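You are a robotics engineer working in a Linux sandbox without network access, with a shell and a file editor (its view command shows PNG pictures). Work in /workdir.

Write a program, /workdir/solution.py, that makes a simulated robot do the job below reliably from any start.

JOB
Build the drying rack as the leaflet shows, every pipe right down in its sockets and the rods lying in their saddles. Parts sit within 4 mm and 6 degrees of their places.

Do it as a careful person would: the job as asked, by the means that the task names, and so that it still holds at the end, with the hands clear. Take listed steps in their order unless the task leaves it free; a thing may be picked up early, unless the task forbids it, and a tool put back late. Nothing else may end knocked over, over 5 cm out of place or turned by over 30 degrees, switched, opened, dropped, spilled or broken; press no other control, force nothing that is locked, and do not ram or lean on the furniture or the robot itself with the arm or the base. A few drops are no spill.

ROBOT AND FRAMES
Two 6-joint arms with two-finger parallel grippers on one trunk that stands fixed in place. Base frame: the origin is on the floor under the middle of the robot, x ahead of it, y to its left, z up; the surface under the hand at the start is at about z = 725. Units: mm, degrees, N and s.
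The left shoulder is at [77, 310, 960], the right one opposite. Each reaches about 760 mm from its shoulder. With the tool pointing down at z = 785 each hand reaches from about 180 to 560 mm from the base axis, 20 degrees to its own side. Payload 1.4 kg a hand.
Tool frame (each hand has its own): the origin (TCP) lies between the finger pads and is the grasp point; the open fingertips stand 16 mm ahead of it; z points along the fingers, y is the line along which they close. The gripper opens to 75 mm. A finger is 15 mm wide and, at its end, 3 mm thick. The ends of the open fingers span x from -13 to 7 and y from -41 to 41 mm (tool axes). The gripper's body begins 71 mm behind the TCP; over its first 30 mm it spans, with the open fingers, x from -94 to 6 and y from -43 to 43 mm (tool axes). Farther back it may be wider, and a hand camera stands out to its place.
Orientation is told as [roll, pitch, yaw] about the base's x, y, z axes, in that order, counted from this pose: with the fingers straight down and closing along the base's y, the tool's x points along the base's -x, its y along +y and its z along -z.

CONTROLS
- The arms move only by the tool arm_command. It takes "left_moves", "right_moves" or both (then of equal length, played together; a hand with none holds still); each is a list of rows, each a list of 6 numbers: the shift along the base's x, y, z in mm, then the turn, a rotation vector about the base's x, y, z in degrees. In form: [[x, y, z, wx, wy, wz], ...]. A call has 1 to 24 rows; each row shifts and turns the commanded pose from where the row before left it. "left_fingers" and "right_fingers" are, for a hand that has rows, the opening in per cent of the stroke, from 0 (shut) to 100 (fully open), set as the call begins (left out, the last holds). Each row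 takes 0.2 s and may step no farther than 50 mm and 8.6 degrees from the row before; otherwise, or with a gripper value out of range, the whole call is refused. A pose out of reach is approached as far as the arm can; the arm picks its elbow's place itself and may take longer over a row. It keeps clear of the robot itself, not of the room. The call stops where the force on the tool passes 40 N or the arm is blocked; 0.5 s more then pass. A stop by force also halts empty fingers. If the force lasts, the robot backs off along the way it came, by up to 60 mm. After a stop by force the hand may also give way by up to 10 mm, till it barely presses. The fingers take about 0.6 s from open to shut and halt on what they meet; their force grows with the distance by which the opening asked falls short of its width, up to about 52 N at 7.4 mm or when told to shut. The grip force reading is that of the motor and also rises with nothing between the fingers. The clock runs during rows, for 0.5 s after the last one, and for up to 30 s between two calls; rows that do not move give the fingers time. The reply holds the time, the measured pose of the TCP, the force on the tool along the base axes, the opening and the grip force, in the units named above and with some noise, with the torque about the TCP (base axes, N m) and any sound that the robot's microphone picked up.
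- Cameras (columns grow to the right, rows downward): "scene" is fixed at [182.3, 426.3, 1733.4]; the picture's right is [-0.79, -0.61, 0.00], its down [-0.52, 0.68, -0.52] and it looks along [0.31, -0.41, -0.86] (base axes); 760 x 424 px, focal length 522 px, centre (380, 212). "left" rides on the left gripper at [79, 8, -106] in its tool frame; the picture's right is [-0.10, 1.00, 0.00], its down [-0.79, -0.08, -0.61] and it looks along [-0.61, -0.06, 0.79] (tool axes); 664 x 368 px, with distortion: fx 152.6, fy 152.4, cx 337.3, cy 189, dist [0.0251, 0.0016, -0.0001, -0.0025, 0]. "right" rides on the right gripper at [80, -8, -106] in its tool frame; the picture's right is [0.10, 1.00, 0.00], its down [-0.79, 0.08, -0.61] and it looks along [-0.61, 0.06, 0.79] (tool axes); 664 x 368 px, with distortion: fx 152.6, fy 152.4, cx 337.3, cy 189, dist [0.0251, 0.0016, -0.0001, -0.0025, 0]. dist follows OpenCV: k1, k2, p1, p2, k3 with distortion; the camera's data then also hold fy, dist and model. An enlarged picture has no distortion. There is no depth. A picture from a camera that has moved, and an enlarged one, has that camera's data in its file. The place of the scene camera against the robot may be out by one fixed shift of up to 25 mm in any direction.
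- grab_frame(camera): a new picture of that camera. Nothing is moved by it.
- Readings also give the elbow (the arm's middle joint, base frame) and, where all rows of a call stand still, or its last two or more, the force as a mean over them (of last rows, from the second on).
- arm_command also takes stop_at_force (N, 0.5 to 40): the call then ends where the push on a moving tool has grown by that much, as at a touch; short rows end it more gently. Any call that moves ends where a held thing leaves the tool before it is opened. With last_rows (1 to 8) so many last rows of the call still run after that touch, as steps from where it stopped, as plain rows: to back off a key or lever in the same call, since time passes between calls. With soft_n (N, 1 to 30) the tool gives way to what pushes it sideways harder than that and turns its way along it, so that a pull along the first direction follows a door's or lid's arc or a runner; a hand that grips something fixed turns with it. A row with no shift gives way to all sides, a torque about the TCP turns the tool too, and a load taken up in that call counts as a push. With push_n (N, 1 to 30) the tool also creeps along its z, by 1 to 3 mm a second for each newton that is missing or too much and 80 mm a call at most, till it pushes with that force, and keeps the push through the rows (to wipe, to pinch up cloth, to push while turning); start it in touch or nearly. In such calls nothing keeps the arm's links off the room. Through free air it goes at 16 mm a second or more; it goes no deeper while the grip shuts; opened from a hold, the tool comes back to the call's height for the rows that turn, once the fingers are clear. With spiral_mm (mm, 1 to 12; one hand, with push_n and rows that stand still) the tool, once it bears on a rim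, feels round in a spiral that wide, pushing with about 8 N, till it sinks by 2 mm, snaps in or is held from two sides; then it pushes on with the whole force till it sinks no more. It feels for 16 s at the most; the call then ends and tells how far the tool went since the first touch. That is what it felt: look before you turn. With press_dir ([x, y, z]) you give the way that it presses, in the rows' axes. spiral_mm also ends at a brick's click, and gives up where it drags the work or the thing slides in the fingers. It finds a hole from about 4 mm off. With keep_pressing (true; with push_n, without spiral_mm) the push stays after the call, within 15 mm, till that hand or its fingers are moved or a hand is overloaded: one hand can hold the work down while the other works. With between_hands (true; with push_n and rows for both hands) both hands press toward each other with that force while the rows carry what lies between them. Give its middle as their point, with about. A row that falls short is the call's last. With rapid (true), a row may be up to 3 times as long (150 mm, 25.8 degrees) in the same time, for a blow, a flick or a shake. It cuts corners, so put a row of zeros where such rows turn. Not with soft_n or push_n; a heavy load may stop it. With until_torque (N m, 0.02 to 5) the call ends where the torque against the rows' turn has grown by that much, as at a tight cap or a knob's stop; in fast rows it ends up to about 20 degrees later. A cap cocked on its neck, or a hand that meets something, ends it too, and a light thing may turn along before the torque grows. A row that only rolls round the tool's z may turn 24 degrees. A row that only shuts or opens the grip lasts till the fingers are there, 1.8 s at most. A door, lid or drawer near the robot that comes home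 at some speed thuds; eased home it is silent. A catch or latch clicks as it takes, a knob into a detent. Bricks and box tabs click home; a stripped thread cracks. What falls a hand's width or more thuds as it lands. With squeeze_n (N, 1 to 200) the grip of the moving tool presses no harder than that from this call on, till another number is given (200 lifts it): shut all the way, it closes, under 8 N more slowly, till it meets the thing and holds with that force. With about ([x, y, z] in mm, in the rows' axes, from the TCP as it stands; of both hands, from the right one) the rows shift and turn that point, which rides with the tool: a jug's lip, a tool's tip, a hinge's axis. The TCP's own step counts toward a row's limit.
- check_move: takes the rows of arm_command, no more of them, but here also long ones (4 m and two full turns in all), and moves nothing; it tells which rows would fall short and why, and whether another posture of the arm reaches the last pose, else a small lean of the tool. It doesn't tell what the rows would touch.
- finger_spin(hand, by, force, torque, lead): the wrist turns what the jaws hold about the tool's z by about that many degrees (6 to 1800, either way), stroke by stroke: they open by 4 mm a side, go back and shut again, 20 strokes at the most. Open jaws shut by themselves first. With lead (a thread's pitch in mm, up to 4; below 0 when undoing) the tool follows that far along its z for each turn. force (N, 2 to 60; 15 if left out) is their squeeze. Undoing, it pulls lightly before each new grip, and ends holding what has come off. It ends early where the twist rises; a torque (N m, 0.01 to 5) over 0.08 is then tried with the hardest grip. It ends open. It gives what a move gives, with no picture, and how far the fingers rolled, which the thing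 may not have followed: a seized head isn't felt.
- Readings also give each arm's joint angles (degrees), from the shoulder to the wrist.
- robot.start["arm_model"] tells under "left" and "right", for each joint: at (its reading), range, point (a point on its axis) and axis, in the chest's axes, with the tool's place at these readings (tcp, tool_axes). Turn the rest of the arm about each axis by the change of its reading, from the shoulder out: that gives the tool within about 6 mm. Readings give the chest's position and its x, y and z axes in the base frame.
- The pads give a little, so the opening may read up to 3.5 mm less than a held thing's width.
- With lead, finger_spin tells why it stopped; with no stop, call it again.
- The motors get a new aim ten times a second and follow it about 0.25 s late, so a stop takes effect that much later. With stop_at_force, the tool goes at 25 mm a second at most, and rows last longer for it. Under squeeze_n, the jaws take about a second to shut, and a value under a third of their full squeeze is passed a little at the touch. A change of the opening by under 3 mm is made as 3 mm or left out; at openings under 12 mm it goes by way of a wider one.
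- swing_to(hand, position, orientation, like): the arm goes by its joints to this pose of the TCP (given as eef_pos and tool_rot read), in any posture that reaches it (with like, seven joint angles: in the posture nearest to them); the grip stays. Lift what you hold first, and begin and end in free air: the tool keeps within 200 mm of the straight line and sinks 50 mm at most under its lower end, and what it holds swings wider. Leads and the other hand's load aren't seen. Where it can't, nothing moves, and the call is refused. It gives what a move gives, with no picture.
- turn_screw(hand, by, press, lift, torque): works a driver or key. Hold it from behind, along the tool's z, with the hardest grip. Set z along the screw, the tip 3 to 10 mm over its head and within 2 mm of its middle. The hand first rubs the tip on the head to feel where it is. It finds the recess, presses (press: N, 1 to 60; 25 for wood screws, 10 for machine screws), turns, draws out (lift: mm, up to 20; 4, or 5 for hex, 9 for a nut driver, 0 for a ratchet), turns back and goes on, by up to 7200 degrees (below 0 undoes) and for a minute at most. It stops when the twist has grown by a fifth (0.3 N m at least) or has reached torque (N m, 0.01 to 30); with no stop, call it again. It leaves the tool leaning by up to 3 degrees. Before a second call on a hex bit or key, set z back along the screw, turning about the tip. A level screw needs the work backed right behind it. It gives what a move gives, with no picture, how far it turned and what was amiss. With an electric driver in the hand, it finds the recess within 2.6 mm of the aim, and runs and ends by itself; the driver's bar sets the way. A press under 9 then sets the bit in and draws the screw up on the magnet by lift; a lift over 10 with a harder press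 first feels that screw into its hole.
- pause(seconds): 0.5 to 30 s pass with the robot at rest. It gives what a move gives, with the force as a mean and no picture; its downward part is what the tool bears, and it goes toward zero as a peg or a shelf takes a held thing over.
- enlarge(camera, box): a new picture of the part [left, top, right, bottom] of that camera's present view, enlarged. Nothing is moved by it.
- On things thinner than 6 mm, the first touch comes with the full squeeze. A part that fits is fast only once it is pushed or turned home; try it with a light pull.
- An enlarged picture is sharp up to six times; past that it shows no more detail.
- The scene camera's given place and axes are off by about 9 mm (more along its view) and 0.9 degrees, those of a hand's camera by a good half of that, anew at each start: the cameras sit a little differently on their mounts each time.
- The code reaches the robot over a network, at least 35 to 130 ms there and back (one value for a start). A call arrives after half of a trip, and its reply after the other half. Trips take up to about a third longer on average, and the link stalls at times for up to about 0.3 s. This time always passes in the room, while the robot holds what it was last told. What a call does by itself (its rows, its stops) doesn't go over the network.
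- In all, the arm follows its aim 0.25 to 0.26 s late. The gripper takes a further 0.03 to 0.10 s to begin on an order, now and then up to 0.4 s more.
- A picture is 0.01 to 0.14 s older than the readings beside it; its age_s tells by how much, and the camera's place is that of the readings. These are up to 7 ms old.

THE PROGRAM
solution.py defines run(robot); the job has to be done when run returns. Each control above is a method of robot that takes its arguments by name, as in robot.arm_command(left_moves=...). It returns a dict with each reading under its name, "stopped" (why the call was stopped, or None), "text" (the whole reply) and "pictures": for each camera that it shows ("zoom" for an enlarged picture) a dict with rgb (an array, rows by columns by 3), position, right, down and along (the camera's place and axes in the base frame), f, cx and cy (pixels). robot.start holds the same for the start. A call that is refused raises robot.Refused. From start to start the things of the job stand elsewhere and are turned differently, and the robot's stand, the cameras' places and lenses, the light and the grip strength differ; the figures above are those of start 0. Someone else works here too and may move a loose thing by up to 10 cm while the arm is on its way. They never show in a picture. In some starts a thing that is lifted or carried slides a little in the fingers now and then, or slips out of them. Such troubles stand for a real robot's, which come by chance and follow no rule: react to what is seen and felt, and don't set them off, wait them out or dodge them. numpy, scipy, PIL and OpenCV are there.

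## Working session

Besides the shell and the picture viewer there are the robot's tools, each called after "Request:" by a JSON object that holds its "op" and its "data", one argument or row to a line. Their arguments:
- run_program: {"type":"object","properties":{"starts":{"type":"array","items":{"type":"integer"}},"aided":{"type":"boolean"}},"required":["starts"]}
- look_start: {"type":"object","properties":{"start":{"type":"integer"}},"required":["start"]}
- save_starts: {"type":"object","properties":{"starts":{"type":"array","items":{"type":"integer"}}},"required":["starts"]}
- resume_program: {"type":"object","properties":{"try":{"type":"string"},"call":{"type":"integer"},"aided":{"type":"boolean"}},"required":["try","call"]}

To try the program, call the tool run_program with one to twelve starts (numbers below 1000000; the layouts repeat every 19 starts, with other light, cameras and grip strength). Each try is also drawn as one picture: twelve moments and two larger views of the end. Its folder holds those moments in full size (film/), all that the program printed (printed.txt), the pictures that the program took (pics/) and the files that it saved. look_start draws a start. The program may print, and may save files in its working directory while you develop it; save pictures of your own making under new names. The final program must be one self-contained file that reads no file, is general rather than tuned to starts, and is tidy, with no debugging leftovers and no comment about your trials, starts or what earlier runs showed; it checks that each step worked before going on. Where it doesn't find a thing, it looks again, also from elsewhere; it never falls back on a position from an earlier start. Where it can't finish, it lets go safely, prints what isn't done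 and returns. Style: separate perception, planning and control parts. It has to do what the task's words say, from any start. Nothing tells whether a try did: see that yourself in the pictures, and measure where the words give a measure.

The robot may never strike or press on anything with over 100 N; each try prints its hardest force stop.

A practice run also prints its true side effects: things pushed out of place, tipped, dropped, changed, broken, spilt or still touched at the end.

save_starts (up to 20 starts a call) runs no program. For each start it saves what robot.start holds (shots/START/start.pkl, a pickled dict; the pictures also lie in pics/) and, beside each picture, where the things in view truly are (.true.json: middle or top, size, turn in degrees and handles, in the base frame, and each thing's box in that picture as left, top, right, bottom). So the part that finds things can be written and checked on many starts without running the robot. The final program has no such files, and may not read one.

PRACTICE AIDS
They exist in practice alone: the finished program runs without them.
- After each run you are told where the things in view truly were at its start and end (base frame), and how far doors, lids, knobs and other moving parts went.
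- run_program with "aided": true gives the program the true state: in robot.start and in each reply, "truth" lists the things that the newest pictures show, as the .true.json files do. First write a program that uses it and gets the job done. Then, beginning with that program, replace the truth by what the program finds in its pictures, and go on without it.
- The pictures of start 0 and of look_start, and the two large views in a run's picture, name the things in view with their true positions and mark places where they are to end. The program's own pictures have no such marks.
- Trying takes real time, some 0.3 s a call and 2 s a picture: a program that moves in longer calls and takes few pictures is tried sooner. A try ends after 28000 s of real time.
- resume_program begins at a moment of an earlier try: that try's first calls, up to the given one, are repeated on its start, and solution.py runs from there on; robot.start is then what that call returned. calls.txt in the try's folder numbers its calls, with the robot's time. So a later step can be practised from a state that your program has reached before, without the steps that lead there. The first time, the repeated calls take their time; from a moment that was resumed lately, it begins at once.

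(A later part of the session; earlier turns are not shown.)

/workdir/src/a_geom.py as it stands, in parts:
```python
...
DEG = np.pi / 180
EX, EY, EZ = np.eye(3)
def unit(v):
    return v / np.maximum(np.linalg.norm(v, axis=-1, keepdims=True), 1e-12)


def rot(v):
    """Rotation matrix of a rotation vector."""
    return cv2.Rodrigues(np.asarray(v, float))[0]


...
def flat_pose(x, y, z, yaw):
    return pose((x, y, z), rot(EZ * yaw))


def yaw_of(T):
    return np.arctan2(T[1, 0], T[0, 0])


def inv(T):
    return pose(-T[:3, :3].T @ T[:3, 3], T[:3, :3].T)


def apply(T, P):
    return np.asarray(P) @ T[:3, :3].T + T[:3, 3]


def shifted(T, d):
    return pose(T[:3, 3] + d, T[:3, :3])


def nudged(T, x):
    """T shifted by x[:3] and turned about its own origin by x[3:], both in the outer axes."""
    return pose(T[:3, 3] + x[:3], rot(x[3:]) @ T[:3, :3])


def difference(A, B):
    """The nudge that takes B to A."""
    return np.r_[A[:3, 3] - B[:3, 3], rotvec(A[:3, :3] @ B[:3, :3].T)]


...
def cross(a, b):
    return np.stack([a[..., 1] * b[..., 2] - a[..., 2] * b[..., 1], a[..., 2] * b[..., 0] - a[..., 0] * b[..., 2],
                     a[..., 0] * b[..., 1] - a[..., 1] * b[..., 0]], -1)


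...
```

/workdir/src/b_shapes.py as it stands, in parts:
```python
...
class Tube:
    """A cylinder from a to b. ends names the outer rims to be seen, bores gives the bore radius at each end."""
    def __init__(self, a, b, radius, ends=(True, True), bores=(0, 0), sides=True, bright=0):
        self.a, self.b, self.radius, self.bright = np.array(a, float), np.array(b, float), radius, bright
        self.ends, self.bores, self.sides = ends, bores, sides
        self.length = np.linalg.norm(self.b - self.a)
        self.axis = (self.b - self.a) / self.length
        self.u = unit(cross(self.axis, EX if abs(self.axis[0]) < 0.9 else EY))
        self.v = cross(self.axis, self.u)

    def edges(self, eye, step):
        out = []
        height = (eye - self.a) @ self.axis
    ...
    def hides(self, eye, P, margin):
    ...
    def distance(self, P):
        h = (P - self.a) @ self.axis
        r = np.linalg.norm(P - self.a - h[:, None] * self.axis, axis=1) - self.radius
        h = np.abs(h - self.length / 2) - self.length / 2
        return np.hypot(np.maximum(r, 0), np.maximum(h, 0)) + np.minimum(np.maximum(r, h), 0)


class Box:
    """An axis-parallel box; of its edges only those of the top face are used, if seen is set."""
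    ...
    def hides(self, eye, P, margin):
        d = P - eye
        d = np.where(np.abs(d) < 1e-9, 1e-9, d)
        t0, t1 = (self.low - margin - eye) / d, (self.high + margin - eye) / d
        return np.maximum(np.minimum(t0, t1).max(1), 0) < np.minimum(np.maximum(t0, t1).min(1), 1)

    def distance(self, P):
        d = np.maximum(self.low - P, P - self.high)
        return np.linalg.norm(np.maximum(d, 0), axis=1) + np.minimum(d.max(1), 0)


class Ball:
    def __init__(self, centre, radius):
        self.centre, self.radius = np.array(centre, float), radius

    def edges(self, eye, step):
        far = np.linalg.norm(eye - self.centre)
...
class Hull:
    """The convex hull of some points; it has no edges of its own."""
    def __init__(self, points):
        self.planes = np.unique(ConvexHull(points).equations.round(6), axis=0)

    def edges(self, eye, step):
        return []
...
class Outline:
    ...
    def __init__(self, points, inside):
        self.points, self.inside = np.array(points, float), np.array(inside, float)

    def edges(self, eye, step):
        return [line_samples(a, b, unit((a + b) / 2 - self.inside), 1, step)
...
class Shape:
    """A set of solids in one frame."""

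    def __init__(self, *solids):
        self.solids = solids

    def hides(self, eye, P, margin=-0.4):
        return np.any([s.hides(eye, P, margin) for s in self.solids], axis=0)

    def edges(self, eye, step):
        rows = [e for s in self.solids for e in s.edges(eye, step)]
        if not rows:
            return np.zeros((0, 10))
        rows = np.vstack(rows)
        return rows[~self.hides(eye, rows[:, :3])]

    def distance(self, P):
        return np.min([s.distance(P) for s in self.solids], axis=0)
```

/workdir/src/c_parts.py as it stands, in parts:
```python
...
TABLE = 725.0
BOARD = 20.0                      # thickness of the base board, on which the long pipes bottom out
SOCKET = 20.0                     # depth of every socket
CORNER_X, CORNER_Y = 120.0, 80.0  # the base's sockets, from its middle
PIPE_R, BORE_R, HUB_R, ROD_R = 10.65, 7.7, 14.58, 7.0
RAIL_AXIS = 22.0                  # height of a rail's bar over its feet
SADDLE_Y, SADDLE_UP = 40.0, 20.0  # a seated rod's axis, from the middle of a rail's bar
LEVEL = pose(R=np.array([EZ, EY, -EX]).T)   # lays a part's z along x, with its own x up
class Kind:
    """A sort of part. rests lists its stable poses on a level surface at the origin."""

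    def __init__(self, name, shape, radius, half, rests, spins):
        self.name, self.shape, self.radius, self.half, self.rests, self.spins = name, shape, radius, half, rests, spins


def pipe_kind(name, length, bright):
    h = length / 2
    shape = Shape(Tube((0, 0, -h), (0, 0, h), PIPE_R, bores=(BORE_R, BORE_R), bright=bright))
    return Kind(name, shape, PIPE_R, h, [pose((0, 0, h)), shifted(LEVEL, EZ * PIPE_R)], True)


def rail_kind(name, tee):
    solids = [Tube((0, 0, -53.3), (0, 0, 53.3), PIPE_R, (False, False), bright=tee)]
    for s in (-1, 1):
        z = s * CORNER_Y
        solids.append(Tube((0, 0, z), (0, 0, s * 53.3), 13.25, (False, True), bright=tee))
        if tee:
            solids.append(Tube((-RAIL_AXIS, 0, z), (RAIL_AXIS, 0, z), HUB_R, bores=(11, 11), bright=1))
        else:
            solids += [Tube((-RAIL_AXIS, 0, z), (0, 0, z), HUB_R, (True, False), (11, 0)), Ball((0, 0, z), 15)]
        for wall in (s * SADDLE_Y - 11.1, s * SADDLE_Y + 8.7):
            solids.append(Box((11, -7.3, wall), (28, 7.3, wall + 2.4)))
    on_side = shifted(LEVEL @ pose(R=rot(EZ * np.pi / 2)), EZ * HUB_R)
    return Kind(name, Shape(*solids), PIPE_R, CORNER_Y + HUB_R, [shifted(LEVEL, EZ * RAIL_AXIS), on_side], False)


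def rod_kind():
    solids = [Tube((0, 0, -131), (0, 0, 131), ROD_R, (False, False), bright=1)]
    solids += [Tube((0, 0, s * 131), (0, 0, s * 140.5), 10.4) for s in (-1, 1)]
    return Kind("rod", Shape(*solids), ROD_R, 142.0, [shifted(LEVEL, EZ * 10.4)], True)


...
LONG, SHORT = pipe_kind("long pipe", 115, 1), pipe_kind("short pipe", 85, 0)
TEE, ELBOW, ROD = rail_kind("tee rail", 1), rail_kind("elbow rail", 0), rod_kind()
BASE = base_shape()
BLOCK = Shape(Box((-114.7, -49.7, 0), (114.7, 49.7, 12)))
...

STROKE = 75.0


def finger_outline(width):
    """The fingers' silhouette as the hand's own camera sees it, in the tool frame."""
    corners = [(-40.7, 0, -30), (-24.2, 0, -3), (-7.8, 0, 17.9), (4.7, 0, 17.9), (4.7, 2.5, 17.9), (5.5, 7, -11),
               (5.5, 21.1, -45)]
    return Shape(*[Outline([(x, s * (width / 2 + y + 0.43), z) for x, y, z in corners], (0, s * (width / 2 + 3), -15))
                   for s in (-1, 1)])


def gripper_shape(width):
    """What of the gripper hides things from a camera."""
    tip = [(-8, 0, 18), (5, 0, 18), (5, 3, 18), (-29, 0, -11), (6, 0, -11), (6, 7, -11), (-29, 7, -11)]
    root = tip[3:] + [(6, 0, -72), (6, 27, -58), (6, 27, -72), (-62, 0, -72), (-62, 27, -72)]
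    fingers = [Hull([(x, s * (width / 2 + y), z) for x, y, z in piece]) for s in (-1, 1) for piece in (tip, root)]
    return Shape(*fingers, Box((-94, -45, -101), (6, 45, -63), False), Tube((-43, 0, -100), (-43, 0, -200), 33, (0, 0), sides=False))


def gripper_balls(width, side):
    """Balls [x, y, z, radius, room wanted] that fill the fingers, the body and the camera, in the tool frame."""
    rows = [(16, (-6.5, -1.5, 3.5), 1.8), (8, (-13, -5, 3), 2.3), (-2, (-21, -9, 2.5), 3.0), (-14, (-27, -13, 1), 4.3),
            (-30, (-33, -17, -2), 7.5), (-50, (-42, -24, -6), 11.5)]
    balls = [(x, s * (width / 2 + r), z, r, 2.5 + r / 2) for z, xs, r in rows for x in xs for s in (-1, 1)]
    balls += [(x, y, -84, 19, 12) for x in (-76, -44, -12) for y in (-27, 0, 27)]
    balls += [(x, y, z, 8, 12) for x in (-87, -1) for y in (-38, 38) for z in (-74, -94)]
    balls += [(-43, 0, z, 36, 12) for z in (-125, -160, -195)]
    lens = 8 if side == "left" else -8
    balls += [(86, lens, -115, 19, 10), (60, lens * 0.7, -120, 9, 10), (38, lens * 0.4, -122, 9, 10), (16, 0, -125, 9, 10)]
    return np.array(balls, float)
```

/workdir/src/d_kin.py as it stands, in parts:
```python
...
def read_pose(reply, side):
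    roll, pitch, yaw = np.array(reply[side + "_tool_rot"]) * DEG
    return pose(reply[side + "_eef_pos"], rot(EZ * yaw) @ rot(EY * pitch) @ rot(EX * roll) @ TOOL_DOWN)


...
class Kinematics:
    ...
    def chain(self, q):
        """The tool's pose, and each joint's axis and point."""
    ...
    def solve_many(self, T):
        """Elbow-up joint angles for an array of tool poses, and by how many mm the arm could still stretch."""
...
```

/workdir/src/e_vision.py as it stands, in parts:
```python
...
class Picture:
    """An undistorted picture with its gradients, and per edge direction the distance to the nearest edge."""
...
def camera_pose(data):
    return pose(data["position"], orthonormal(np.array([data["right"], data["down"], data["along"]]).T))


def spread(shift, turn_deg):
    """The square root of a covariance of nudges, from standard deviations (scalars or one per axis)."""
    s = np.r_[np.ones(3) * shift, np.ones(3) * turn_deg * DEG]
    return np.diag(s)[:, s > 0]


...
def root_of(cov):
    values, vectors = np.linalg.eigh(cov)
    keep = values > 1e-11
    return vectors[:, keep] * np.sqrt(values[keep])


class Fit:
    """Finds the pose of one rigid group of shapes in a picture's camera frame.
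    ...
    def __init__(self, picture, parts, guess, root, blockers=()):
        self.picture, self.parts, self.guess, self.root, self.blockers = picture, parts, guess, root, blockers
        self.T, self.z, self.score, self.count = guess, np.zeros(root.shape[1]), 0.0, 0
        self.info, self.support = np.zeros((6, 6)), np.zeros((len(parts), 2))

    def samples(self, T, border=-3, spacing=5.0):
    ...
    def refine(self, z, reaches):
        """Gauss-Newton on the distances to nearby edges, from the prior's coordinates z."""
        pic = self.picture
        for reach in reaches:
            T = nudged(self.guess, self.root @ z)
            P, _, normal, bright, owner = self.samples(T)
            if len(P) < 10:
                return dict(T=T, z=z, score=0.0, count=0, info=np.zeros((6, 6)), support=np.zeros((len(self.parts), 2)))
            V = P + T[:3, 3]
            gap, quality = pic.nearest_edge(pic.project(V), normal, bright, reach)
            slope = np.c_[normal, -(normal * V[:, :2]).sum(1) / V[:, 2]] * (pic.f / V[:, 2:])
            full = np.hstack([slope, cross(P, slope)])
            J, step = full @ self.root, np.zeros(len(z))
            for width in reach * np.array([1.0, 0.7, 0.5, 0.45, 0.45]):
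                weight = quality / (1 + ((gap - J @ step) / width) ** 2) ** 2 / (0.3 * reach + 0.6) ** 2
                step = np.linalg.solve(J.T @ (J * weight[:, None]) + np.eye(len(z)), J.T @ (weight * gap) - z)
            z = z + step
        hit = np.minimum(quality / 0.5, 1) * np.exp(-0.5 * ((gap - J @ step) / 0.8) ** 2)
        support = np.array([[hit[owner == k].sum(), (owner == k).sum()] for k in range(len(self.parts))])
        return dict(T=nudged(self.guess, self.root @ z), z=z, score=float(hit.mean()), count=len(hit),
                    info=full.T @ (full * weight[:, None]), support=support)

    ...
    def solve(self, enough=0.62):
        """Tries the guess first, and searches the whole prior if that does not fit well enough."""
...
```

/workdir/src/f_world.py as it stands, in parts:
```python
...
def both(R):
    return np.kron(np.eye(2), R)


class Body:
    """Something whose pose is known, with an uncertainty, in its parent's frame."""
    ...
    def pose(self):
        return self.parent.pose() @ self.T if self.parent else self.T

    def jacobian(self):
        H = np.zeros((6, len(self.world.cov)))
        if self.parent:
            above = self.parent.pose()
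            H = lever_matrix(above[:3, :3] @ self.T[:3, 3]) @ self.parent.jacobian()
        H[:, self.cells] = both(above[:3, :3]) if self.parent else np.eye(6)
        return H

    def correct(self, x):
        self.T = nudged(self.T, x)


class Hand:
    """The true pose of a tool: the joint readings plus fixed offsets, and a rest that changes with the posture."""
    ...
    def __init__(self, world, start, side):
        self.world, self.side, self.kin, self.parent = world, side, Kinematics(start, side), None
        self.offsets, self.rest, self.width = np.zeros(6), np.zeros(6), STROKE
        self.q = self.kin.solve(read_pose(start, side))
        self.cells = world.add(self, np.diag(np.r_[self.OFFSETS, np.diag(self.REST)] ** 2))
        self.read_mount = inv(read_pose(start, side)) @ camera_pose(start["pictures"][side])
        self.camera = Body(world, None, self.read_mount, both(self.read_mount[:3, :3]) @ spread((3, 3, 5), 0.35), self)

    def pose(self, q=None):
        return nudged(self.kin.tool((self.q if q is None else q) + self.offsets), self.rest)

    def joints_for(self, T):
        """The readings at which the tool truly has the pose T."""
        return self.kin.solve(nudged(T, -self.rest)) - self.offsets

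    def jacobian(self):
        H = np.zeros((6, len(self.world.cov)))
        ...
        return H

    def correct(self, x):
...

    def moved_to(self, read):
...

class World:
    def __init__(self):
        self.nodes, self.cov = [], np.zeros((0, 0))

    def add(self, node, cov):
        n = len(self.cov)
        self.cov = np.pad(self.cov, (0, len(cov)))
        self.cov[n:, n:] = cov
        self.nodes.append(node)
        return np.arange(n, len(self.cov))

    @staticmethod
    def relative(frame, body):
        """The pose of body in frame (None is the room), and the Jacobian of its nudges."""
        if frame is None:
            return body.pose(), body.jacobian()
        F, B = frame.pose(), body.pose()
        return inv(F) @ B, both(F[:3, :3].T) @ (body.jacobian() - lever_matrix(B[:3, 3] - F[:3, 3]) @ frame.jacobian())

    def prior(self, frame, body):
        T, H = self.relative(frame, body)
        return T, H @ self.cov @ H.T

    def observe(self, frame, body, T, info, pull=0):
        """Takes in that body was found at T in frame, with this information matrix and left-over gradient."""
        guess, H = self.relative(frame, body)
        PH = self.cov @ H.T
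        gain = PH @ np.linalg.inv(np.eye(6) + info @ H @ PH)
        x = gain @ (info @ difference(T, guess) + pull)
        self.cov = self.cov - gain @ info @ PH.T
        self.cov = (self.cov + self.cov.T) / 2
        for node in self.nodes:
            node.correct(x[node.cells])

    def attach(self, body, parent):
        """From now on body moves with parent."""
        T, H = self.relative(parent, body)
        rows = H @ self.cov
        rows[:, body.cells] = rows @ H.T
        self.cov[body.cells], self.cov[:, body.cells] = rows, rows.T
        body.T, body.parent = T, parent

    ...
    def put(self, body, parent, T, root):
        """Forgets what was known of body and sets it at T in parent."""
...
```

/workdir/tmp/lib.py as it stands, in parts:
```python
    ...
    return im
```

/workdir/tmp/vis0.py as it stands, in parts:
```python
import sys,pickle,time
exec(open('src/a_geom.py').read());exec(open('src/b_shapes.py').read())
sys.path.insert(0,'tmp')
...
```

View /workdir/tmp/a.png

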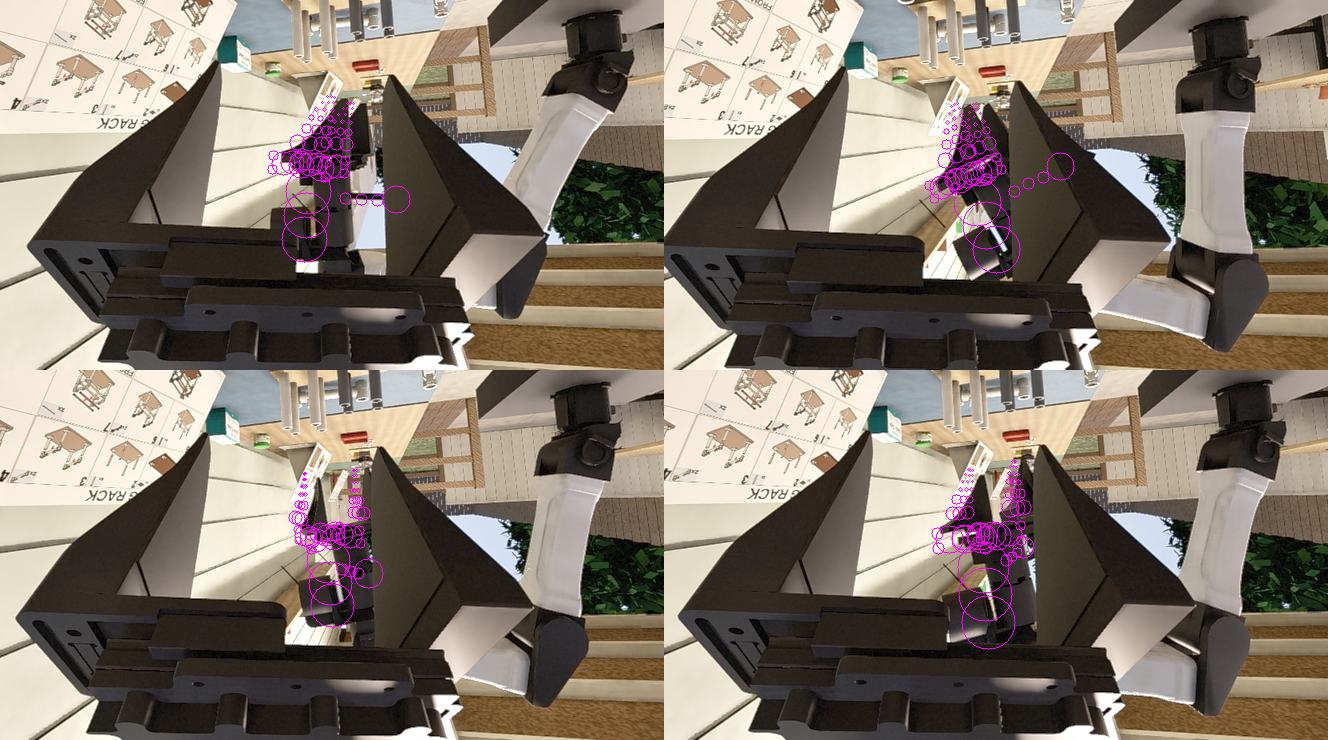

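```bash
cd /workdir; python3 - <<'EOF'
import re
p='src/e_vision.py'; s=open(p).read()
s=s.replace("""        self.info, self.support = np.zeros((6, 6)), np.zeros((len(parts), 2))
""","""        self.info, self.pull, self.support = np.zeros((6, 6)), np.zeros(6), np.zeros((len(parts), 2))
""")
s=s.replace("""                return dict(T=T, z=z, score=0.0, count=0, info=np.zeros((6, 6)), support=np.zeros((len(self.parts), 2)))""","""                return dict(T=T, z=z, score=0.0, count=0)""")
s=s.replace("""                    info=full.T @ (full * weight[:, None]), support=support)""","""                    info=full.T @ (full * weight[:, None]), pull=full.T @ (weight * (gap - J @ step)), support=support)""")
open(p,'w').write(s)
p='src/f_world.py'; s=open(p).read()
a=s.index("    def observe("); b=s.index("    def attach(")
s=s[:a]+'''    def observe(self, frame, body, T, info, pull=0):
        """Takes in that body was found at T in frame, with this information matrix and left-over gradient."""
        x = np.zeros(len(self.cov))
        for _ in range(3):
            guess, H = self.relative(frame, body)
            PH = self.cov @ H.T
            gain = PH @ np.linalg.inv(np.eye(6) + info @ H @ PH)
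            step = gain @ (info @ (difference(T, guess) + H @ x) + pull) - x
            for node in self.nodes:
                node.correct(step[node.cells])
            x += step
        self.cov = self.cov - gain @ info @ PH.T
        self.cov = (self.cov + self.cov.T) / 2

'''+s[b:]
s=s.replace('''class World:
    def __init__(self):
        self.nodes, self.cov = [], np.zeros((0, 0))
''','''class World:
    """All that is known: the hands, the cameras, and the things on the table."""

    def __init__(self, start):
        self.nodes, self.cov, self.things, self.base = [], np.zeros((0, 0)), [], None
        self.hands = {side: Hand(self, start, side) for side in ("left", "right")}
        self.cameras = {side: hand.camera for side, hand in self.hands.items()}
        self.cameras["scene"] = Body(self, None, camera_pose(start["pictures"]["scene"]), spread(16, 1.0))

    def read(self, reply):
        for side, hand in self.hands.items():
            hand.moved_to(read_pose(reply, side))
            hand.width = reply[side + "_width"]

    def new(self, shape, T, root, parent=None, kind=None):
        self.things.append(Body(self, shape, T, root, parent, kind))
        return self.things[-1]
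''')
s=s.replace('''spread((3, 3, 5), 0.35), self)
''','''spread((3, 3, 5), 0.35), self)
        self.fingers = Body(world, None, np.eye(4), spread(0.1, 0.1), self)
''')
open(p,'w').write(s)
p='src/b_shapes.py'; s=open(p).read()
s=s.replace('''    """A set of solids in one frame."""

    def __init__(self, *solids):
        self.solids = solids
''','''    """A set of solids in one frame, within the box from low to high."""

    def __init__(self, *solids):
        self.solids = solids
        self.low, self.high = np.min([s.low for s in solids], 0), np.max([s.high for s in solids], 0)
        self.corners = np.array(np.meshgrid(*zip(self.low, self.high))).reshape(3, -1).T
        self.box = Box(self.low, self.high)
''')
s=s.replace('''        return np.any([s.hides(eye, P, margin) for s in self.solids], axis=0)
''','''        hidden = self.box.hides(eye, P, margin)
        if hidden.any():
            hidden[hidden] = np.any([s.hides(eye, P[hidden], margin) for s in self.solids], axis=0)
        return hidden
''')
s=s.replace('''        self.v = cross(self.axis, self.u)
''','''        self.v = cross(self.axis, self.u)
        side = radius * np.hypot(self.u, self.v)
        self.low, self.high = np.minimum(self.a, self.b) - side, np.maximum(self.a, self.b) + side
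''')
s=s.replace('''        self.centre, self.radius = np.array(centre, float), radius
''','''        self.centre, self.radius = np.array(centre, float), radius
        self.low, self.high = self.centre - radius, self.centre + radius
''')
s=s.replace('''        self.planes = np.unique(ConvexHull(points).equations.round(6), axis=0)
''','''        self.planes = np.unique(ConvexHull(points).equations.round(6), axis=0)
        self.low, self.high = np.min(points, 0), np.max(points, 0)
''')
s=s.replace('''        self.points, self.inside = np.array(points, float), np.array(inside, float)
''','''        self.points, self.inside = np.array(points, float), np.array(inside, float)
        self.low, self.high = self.points.min(0), self.points.max(0)
''')
open(p,'w').write(s)
EOF
cat > src/g_eyes.py <<'EOF'
# ======================================================================================
# Perception 3: taking pictures and locating known things in them.
# ======================================================================================

class Eyes:
    def __init__(self, robot, world):
        self.robot, self.world, self.lenses = robot, world, robot.start["pictures"]

    def pixels(self, name, points):
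        """Where points of the room lie in a camera's plain picture."""
        lens, V = self.lenses[name], apply(inv(self.world.cameras[name].pose()), points)
        xy = V[:, :2] / np.maximum(V[:, 2:], 0.3 * np.linalg.norm(V, axis=1, keepdims=True))
        k1, k2 = lens.get("dist", (0, 0))[:2]
        r2 = (xy * xy).sum(1, keepdims=True)
        return lens["f"] * xy * (1 + k1 * r2 + k2 * r2 * r2) + (lens["cx"], lens["cy"])

    def take(self, name, points, margin=8.0):
        """An enlarged picture that holds these points."""
        size = np.array(self.lenses[name]["rgb"].shape[1::-1])
        uv = np.clip(self.pixels(name, points), 0, size)
        half = size * np.clip(((np.ptp(uv, axis=0) + 2 * margin) / size).max(), 1 / 6, 0.75) / 2
        middle = np.clip((uv.min(0) + uv.max(0)) / 2, half, size - half)
        box = [int(round(v)) for v in np.r_[middle - half, middle + half]]
        picture = Picture(self.robot.enlarge(camera=name, box=box)["pictures"]["zoom"])
        picture.name = name
        if name in self.world.hands:
            hand = self.world.hands[name]
            hand.moved_to(picture.read @ inv(hand.read_mount))
        return picture

    def blockers(self, picture, skip):
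        """What may hide things in this picture, in the camera's frame."""
        back = inv(self.world.cameras[picture.name].pose())
        found = [(body.shape, back @ body.pose(), 1.2) for body in self.world.things if body not in skip]
        for side, hand in self.world.hands.items():
            own = side == picture.name
            if hand.fingers not in skip:
                found.append((gripper_shape(hand.width, not own), back @ hand.pose(), 1.2 if own else 5))
            if not own:
                found.append((arm_shape(hand.kin.chain(hand.q + hand.offsets)[2]), back, 10))
        return found

    def fit(self, picture, body, wider=None):
        """Fits one body, starting from what is known of it; wider adds to that uncertainty, in the room's axes."""
        camera = self.world.cameras[picture.name]
        guess, cov = self.world.prior(camera, body)
        far = np.linalg.norm(guess[:3, 3])
        deep = np.r_[unit(guess[:3, 3]) * 0.003 * far, 0, 0, 0]
        noise = spread(0.12 + 0.00015 * far, 0.12) ** 2 + np.outer(deep, deep)
        if wider is not None:
            wider = both(camera.pose()[:3, :3].T) @ wider
            cov = cov + wider @ wider.T
        fit = Fit(picture, [(body.shape, np.eye(4))], guess, root_of(cov + noise), self.blockers(picture, [body])).solve()
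        soften = np.linalg.inv(np.eye(6) + fit.info @ noise)
        fit.info, fit.pull = soften @ fit.info, soften @ fit.pull
        return fit

    def accept(self, fit, body):
        self.world.observe(self.world.cameras[fit.picture.name], body, fit.T, fit.info, fit.pull)

    def locate(self, picture, body, least=0.4):
        fit = self.fit(picture, body)
        good = fit.count >= 25 and fit.score >= least
        if good:
            self.accept(fit, body)
        return good

    def look(self, name, bodies, points=None):
        """Locates the bodies in one new picture of them, or of the points; returns those that were seen."""
        if points is None:
            points = np.vstack([apply(body.pose(), body.shape.corners) for body in bodies])
        picture = self.take(name, points)
        return [body for body in bodies if self.locate(picture, body)]

    def see_fingers(self, side):
        """Finds how a hand's camera sits, from the outline of its fingers."""
        hand = self.world.hands[side]
        hand.fingers.shape = finger_outline(hand.width)
        return bool(self.look(side, [hand.fingers]))


EOF
python3 - <<'EOF'
p='/workdir/src/c_parts.py'; s=open(p).read()
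a=s.index("def gripper_shape("); b=s.index("def gripper_balls")
s=s[:a]+'''def gripper_shape(width, with_camera):
    """What of the gripper hides things from a camera."""
    tip = [(-8, 0, 18), (5, 0, 18), (5, 3, 18), (-29, 0, -11), (6, 0, -11), (6, 7, -11), (-29, 7, -11)]
    root = tip[3:] + [(6, 0, -72), (6, 27, -58), (6, 27, -72), (-62, 0, -72), (-62, 27, -72)]
    solids = [Hull([(x, s * (width / 2 + y), z) for x, y, z in piece]) for s in (-1, 1) for piece in (tip, root)]
    solids += [Box((-94, -45, -101), (6, 45, -63)), Tube((-43, 0, -100), (-43, 0, -200), 33)]
    return Shape(*solids, *[Ball((86, 0, -115), 22), Tube((0, 0, -120), (80, 0, -120), 8)] * with_camera)


def arm_shape(joints):
    """The links between the joints' points."""
    return Shape(*[Tube(a, b, 34) for a, b in zip(joints[1:4], joints[2:5])], *[Ball(p, 46) for p in joints[1:5]])


'''+s[b:]
s=s.replace('''    """A sort of part. rests lists its stable poses on a level surface at the origin."""

    def __init__(self, name, shape, radius, half, rests, spins):
        self.name, self.shape, self.radius, self.half, self.rests, self.spins = name, shape, radius, half, rests, spins
''','''    """A sort of part. rests lists its stable poses on a level surface, spots the places along z to grip it at,
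    and twins the turns after which it looks the same."""

    def __init__(self, name, shape, radius, half, rests, spots, spins):
        self.name, self.shape, self.radius, self.half, self.rests = name, shape, radius, half, rests
        self.spots, self.spins = spots, spins
        self.twins = np.array([pose(R=rot(EZ * spin * DEG) @ rot(EX * flip)) for flip in (0, np.pi)
                               for spin in (range(0, 360, 10) if spins else [0])])
        tubes = [s for s in shape.solids if isinstance(s, Tube)]
        self.balls = np.array([(*p, s.radius, 10) for s in tubes for p in np.linspace(s.a, s.b, int(s.length / 14) + 2)])
''')
s=s.replace("[pose((0, 0, h)), shifted(LEVEL, EZ * PIPE_R)], True)","[pose((0, 0, h)), shifted(LEVEL, EZ * PIPE_R)], (h - 14, h - 22, h - 32, 0), True)")
s=s.replace("[shifted(LEVEL, EZ * RAIL_AXIS), on_side], False)","[shifted(LEVEL, EZ * RAIL_AXIS), on_side], (0, 15), False)")
s=s.replace("[shifted(LEVEL, EZ * 10.4)], True)","[shifted(LEVEL, EZ * 10.4)], (0, 20, 35, 90), True)")
s=s.replace("STROKE = 75.0\n",'''CRADLE = Shape(Box((-23, -22, -76), (-16, 22, 76), False), *[Box((-23, -22, z - 7), (2, 22, z + 7), False) for z in (-62, 62)])
TRUNK = Shape(Box((-200, -400, 0), (125, 400, 930)))

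STROKE = 75.0
''')
open(p,'w').write(s)
EOF
cat > src/i_plan.py <<'EOF'
# ======================================================================================
# Planning: grips, views and ways that the arms reach and that keep clear of everything.
# ======================================================================================

def placed_balls(T, balls):
    return np.hstack([apply(T, balls[:, :3]), balls[:, 3:]])


def way_out(T):
    """The most upward direction in which open jaws at T can leave what is between them."""
    return unit(EZ - T[:3, 1] * T[2, 1] - 0.05 * T[:3, 2])


def open_width(kind):
    return 2 * kind.radius + 14


class Room:
    """The obstacles as they are now, without some things."""

    def __init__(self, world, side, skip=()):
        self.hand = world.hands[side]
        other = world.hands["left" if side == "right" else "right"]
        self.solids = [(b.shape, inv(b.pose())) for b in world.things if b not in skip and b.parent is not self.hand]
        self.solids += [(TRUNK, np.eye(4)), (gripper_shape(STROKE, True), inv(other.pose())),
                        (arm_shape(other.kin.chain(other.q)[2]), np.eye(4))]

    def plus(self, shape, T):
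        room = copy.copy(self)
        room.solids = self.solids + [(shape, inv(T))]
        return room

    def crowding(self, balls):
        """0 if every ball has the room it wants, 1 if one touches something, more if it goes in."""
        gap = balls[:, 2] - TABLE
        for shape, back in self.solids:
            P = apply(back, balls[:, :3])
            near = shape.box.distance(P) < balls[:, 3] + balls[:, 4]
            if near.any():
                gap[near] = np.minimum(gap[near], shape.distance(P[near]))
        return max(float((1 - (gap - balls[:, 3]) / balls[:, 4]).max()), 0.0)

    def arm_balls(self, q, in_hand):
        T, _, joints = self.hand.kin.chain(q + self.hand.offsets)
        links = np.vstack([np.linspace(joints[2], joints[3], 6)[2:], joints[4]])
        return np.vstack([placed_balls(nudged(T, self.hand.rest), in_hand), np.c_[links, np.tile((40, 20), (5, 1))]])

    def along(self, poses, width):
        """The crowding of the arm with the tool at each of these poses."""
        own = gripper_balls(width, self.hand.side)
        return self.crowding(np.vstack([self.arm_balls(self.hand.joints_for(T), own) for T in poses]))


def strain(hand, T):
    """A cost for each of the tool poses T that grows toward the arm's limits, and is infinite beyond them."""
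    q, stretch = hand.kin.solve_many(T)
    q = q - hand.offsets
    free = np.minimum(q - hand.kin.limits[:, 0], hand.kin.limits[:, 1] - q) / DEG - (0, 0, 20, 0, 10, 0)
    cost = (np.clip(1 - free / (20, 15, 35, 15, 40, 25), 0, None) ** 2).sum(-1) * 3
    return np.where((free.min(-1) > 3) & (stretch > 1), cost, np.inf)


def grips_of(kind):
    """Poses of the tool in the part's frame at which nothing but the pads touches the part, and their costs."""
    if not hasattr(kind, "grips"):
        balls, grips, costs = gripper_balls(2 * kind.radius, "left"), [], []
        for spot, tilt, spin, depth in itertools.product(kind.spots, range(0, 360, 10),
                                                         [0] if kind.spins else range(0, 360, 10), (1, 8)):
            G = pose((0, 0, spot), rot(EZ * spin * DEG) @ rot(EY * tilt * DEG)) @ pose((3, 0, -depth))
            gap = kind.shape.distance(apply(G, balls[:, :3])) - balls[:, 3]
            if (gap > np.where(balls[:, 2] > -60, -0.2, 8)).all():
                off_end = max(20 - (kind.half - spot), 0) / 8
                grips.append(G)
                costs.append(0.06 * depth + (off_end if kind in (LONG, SHORT) else spot / 30))
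        kind.grips = np.array(grips), np.array(costs)
    return kind.grips


class Station:
    """The ways in which one hand can hold a part at one pose, with a cost for each grip and twin."""

    def __init__(self, room, kind, T):
        self.room, self.kind = room.plus(kind.shape, T), kind
        self.tools = T @ kind.twins[None] @ grips_of(kind)[0][:, None]
        lean = np.arccos(np.clip(-self.tools[..., 2, 2], -1, 1))
        self.costs = strain(room.hand, self.tools) + (lean / (50 * DEG)) ** 2 + 2 * self.tools[..., 2, 1] ** 2
        low = gripper_balls(open_width(kind), room.hand.side)
        height = (self.tools[..., 2, :3] @ low[:, :3].T - low[:, 3]).min(-1) + self.tools[..., 2, 3]
        self.costs[height < TABLE + 0.5] = np.inf
        self.bare, self.checked = room, np.zeros(self.costs.shape, bool)

    def check(self, grip, twin):
        """Adds the cost of crowding on the way in and out."""
        T, hand = self.tools[grip, twin], self.room.hand
        ways = [shifted(T, way_out(T) * d) for d in (0, 12, 28, 50)]
        lifted = [shifted(T, EZ * d) for d in (15, 35)]
        crowding = np.inf
        if np.isfinite(strain(hand, np.array([ways[-1], lifted[-1]]))).all():
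            crowding = self.room.along(ways, open_width(self.kind))
        if crowding < 0.85:
            crowding = max(crowding, self.bare.along(lifted, 2 * self.kind.radius))
        self.costs[grip, twin] += 5 * crowding ** 2 if crowding < 0.85 else np.inf
        self.checked[grip, twin] = True


def best_grip(stations, limit=np.inf):
    """The cheapest grip that serves at all stations: its cost and the tool's pose at each; or None."""
    own = grips_of(stations[0].kind)[1]
    least = np.array([s.costs.min(1) for s in stations])
    for _ in range(1500):
        total = own + least.sum(0)
        grip = total.argmin()
        if total[grip] >= limit:
            break
        twins = [s.costs[grip].argmin() for s in stations]
        unchecked = [k for k, s in enumerate(stations) if not s.checked[grip, twins[k]]]
        if not unchecked:
            return total[grip], [s.tools[grip, twin] for s, twin in zip(stations, twins)]
        k = unchecked[0]
        stations[k].check(grip, twins[k])
        least[k, grip] = stations[k].costs[grip].min()
    return None


def raised(hand, T, rise):
    """Joint readings for T raised that much, and drawn toward the shoulder if need be; or None."""
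    inward = unit((hand.kin.points[0] - T[:3, 3]) * (1, 1, 0))
    for share in (0, 0.3, 0.6, 1.0):
        up = shifted(T, (EZ + inward * share) * rise)
        if np.isfinite(strain(hand, up)):
            return hand.joints_for(up)
    return None


def between(corners, hand, step):
    """Joint readings through the corners, about step mm of the tool's way apart."""
    path = []
    for a, b in zip(corners, corners[1:]):
        move = hand.kin.jacobian((a + b) / 2) @ (b - a)
        length = max(np.linalg.norm(move[:3]), 200 * np.linalg.norm(move[3:]), 150 * np.abs(b - a).max())
        path += list(np.linspace(a, b, int(length / step) + 2)[1:])
    return path


def find_way(room, goal, balls):
    """Corners of a clear way in joint space from where the hand is to the tool pose goal; or None."""
    hand = room.hand
    start, ends = hand.pose(), [hand.q, hand.joints_for(goal)]
    wide = balls * (1, 1, 1, 1, 0) + (0, 0, 0, 0, 22)
    allowed = max(0.25, *[room.crowding(room.arm_balls(q, balls)) + 0.1 for q in ends])
    low, best = max(start[2, 3], goal[2, 3]), (0.9, None)
    for top in (None, low, low + 30, low + 60, low + 100, low + 150, low + 200):
        tops = [] if top is None else [raised(hand, T, top - T[2, 3]) for T in (start, goal)]
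        if any(q is None for q in tops):
            continue
        middle = tops or ends
        across = room.crowding(np.vstack([room.arm_balls(q, wide) for q in middle[:1] + between(middle, hand, 15)]))
        upright = [q for pair in zip(ends, tops) for q in between(pair, hand, 15)]
        if across < best[0] and (not tops or room.crowding(np.vstack([room.arm_balls(q, balls) for q in upright])) <= allowed):
            best = across, ends[:1] + tops + ends[1:]
            if across < 0.1:
                break
    return best[1]


EOF
sed -i '1s/.*/import copy\nimport itertools\n\nimport numpy as np/' src/a_geom.py
cat > tmp/truth.py <<'EOF'
def truth_things(start):
    """(kind, pose) from the true lists"""
    out=[];base=None
    for t in start:
        c=np.array(t['centre']);yaw=t['yaw']*DEG
        if t['name']=='drying rack base': base=flat_pose(c[0],c[1],TABLE,yaw)
        elif 'pipe' in t['name']: out.append((LONG if 'long' in t['name'] else SHORT,pose((c[0],c[1],TABLE+12+t['size'][2]/2))))
        elif 'rail' in t['name']: out.append((TEE if 'tee' in t['name'] else ELBOW,flat_pose(c[0],c[1],TABLE+22,yaw+np.pi/2)@LEVEL))
        elif 'rod' in t['name']: out.append((ROD,flat_pose(c[0],c[1],748,yaw)@LEVEL))
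    return base,out
def load_truth(n):
    import json
    seen={}
    for cam in ('scene','left','right'):
        for t in json.load(open(f'/workdir/shots/{n}/pics/000_{cam}.true.json'))['things']: seen[(t['name'],tuple(t['centre']))]=t
    return list(seen.values())
def fill_world(w,truth,err=1.0):
    base,parts=truth_things(truth)
    w.base=w.new(BASE,base,spread((err,err,0),(0,0,err)))
    for kind,T in parts:
        w.new(kind.shape,T,spread((err,err,.3),(.2,.2,0 if kind in(LONG,SHORT) else err)),kind=kind)
        if kind is ROD: w.new(CRADLE,T,spread(0,0))
    P=np.array([T[:3,3] for k,T in parts if k in(LONG,SHORT)]);L=np.mean([T[:3,3] for k,T in parts if k is LONG],0)-P.mean(0)
    w.block=w.new(BLOCK,flat_pose(*P.mean(0)[:2],TABLE,np.arctan2(L[1],L[0])),spread((err,err,0),(0,0,err)))
EOF
echo "exec(open('/workdir/tmp/truth.py').read())" >> tmp/lib.py
cat >> src/c_parts.py <<'EOF'
def rack_steps():
    """The leaflet's steps: each a kind of part and its places in the base's frame."""
    corners = [(x, y) for x in (-CORNER_X, CORNER_X) for y in (-CORNER_Y, CORNER_Y)]
    steps, floor = [], BOARD
    for pipe, rail in ((LONG, TEE), (SHORT, ELBOW)):
        bar = floor + 2 * pipe.half - SOCKET + RAIL_AXIS
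        steps += [(pipe, [pose((x, y, floor + pipe.half)) for x, y in corners]),
                  (rail, [flat_pose(x, 0, bar, np.pi / 2) @ LEVEL for x in (-CORNER_X, CORNER_X)]),
                  (ROD, [shifted(LEVEL, (0, y, bar + SADDLE_UP)) for y in (-SADDLE_Y, SADDLE_Y)])]
        floor = bar + RAIL_AXIS - SOCKET
    return steps


EOF
cat > tmp/t3.py <<'EOF'
from lib import *
def describe(hand,T):
    q=hand.joints_for(T)/DEG
    return f"lean{np.degrees(np.arccos(-T[2,2])):3.0f} ytilt{np.degrees(np.arcsin(T[2,1])):4.0f} q{np.round(q).astype(int)}"
for n in map(int,sys.argv[1:]):
    st=pickle.load(open(f'/workdir/shots/{n}/start.pkl','rb'));w=World(st);fill_world(w,load_truth(n))
    for s,h in w.hands.items(): h.q=np.array([-50 if s=='left' else 50,10,90,60,90,0])*DEG
    print('start',n,w.base.T[:3,3],round(yaw_of(w.base.T)/DEG))
    for kind,places in rack_steps():
        for place in sorted(places,key=lambda p:-(w.base.T@p)[0,3]):
            t0=time.time();best=None
            cands=[b for b in w.things if b.kind is kind and b.parent is None]
            if not cands: continue
            for side in w.hands:
                for b in cands:
                    room=Room(w,side,[b])
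                    r=best_grip([Station(room,kind,b.pose()),Station(room,kind,w.base.T@place)],best[0] if best else np.inf)
                    if r: best=(r[0],r[1],side,b)
            if best is None:
                print('  ',kind.name,'NONE',round(time.time()-t0,1));b=cands[0]
            else:
                c,(A,B),side,b=best;h=w.hands[side]
                print('  ',kind.name[:5],side[0],f'{c:4.1f}',describe(h,A),'|',describe(h,B),round(time.time()-t0,1))
            w.put(b,w.base,place,spread(0,0))
EOF
cd tmp; time python3 t3.py 9 0
```

```text
start 9 [483.  98. 725.] -80
   long  l  1.3 lean 40 ytilt   0 q[ -3  28 110  17 122  49] | lean 40 ytilt   0 q[ 28  57  58  27  76 -17] 1.3
   long  l  0.1 lean  0 ytilt   0 q[-4 50 70 60 90 -4] | lean  0 ytilt   0 q[ 13  55  58  67  90 -87] 0.8
   long  l  0.2 lean 10 ytilt   0 q[-19  54  61  64  80  91] | lean 10 ytilt   0 q[34 54 59 66 80 94] 2.8
   long  l  0.1 lean  0 ytilt   0 q[-9 54 61 66 90 91] | lean  0 ytilt   0 q[ 23  26 106  48  90 -57] 0.3
   tee r l  1.0 lean 22 ytilt -10 q[-27  48  89  30  71 -30] | lean 22 ytilt -10 q[35 53 53 52 97 46] 2.8
   tee r l  1.5 lean 22 ytilt  20 q[-20  29 129  40 104  79] | lean 22 ytilt  20 q[ 19  43  72  65 112  27] 0.3
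   rod r  1.7 lean 20 ytilt   0 q[22 44 97 20 97 20] | lean 36 ytilt -30 q[ 44  54  54  37  89 -61] 14.0
   rod r  1.0 lean 10 ytilt   0 q[25 55 75 41 94 24] | lean 22 ytilt -20 q[ 51  51  54  53  95 -52] 5.9
   short l  1.5 lean 40 ytilt   0 q[-25  38 106  41  50 -97] | lean 40 ytilt   0 q[30 53 52 36 90  0] 1.3
   short l  0.4 lean 20 ytilt   0 q[ -8  33 109  37  70 -88] | lean 20 ytilt   0 q[  6  45  58  65  74 -52] 1.6
   short l  0.8 lean 20 ytilt   0 q[-12  49  89  62  94 -11] | lean 20 ytilt   0 q[ 32  46  62  68  70 102] 3.1
   short l  0.1 lean  0 ytilt   0 q[ -5  28 113  39  90  -5] | lean  0 ytilt   0 q[ 23  20  93  67  90 -57] 0.2
   elbow r  0.8 lean 30 ytilt  -0 q[  2  36 119  -1 104  25] | lean 30 ytilt  -0 q[ 34  42  57  54 102  21] 1.6
   elbow r  6.1 lean 56 ytilt  30 q[-33  50 103   0  39 -20] | lean 56 ytilt  30 q[ 53  51  54  20 107  49] 0.1
   rod r  2.2 lean 20 ytilt   0 q[ 17  42 101  18  96  16] | lean 44 ytilt -40 q[ 46  44  57  35  94 -63] 2.9
start 0 [531. -54. 725.] -154
   long  r  3.0 lean 60 ytilt   0 q[41 70 51 -1 91  1] | lean 60 ytilt   0 q[ 28  65  58   5 125  24] 2.5
   long  l  0.9 lean 30 ytilt   0 q[  7  51  77  25  79 -20] | lean 30 ytilt   0 q[23 64 50 36 89 -1] 0.9
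   long  l  4.4 lean 60 ytilt   0 q[  6  51  96 -26  78  -7] | lean 60 ytilt   0 q[ 40  71  48  24  39 -46] 11.3
   long  l  1.4 lean 40 ytilt   0 q[ 10  62  59  23  71 -24] | lean 40 ytilt   0 q[ 36  51  76  52  50 -87] 0.8
   tee r l  2.8 lean 51 ytilt  10 q[-24  47 108 -14  54 -49] | lean 51 ytilt  10 q[ 23  63  48  23  65 -35] 0.2
   tee r l  6.5 lean 48 ytilt -30 q[-12  44 116 -24  66  19] | lean 48 ytilt -30 q[38 52 65 32 51 -4] 2.1
   rod r  1.1 lean 20 ytilt   0 q[  6  42 102  17  92   4] | lean 22 ytilt -10 q[ 27  54  48  58 100  -3] 3.5
   rod r  1.1 lean 20 ytilt   0 q[  0  42 102  16  90  -1] | lean 22 ytilt  10 q[29 54 48 58 82  6] 1.3
   short r  2.2 lean 50 ytilt   0 q[ 55  66  63  12 123  33] | lean 50 ytilt   0 q[19 59 49 23 85 -4] 9.9
   short l  1.3 lean 40 ytilt   0 q[ 20  30 119   3 119  42] | lean 40 ytilt   0 q[ 21  48  57  35  82 -10] 0.6
   short r  2.1 lean 50 ytilt   0 q[45 65 59  7 94  3] | lean 50 ytilt   0 q[  6  10 116  16  54 -37] 9.8
   short l  1.2 lean 10 ytilt   0 q[ 19  56  72  51 100 -91] | lean 10 ytilt   0 q[ 37  41  69  67  80 103] 8.5
   elbow rail NONE 0.4
   elbow r  1.0 lean 22 ytilt -10 q[-27  63  62  35  81 -50] | lean 22 ytilt -10 q[ 25  21  84  65  70 -91] 0.2
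   rod r  1.4 lean 30 ytilt   0 q[ -6  37 114  -1  87  -6] | lean 31 ytilt -10 q[27 41 52 56 99 -5] 0.6
real	1m33.050s
user	1m30.234s
sys	0m1.186s
```

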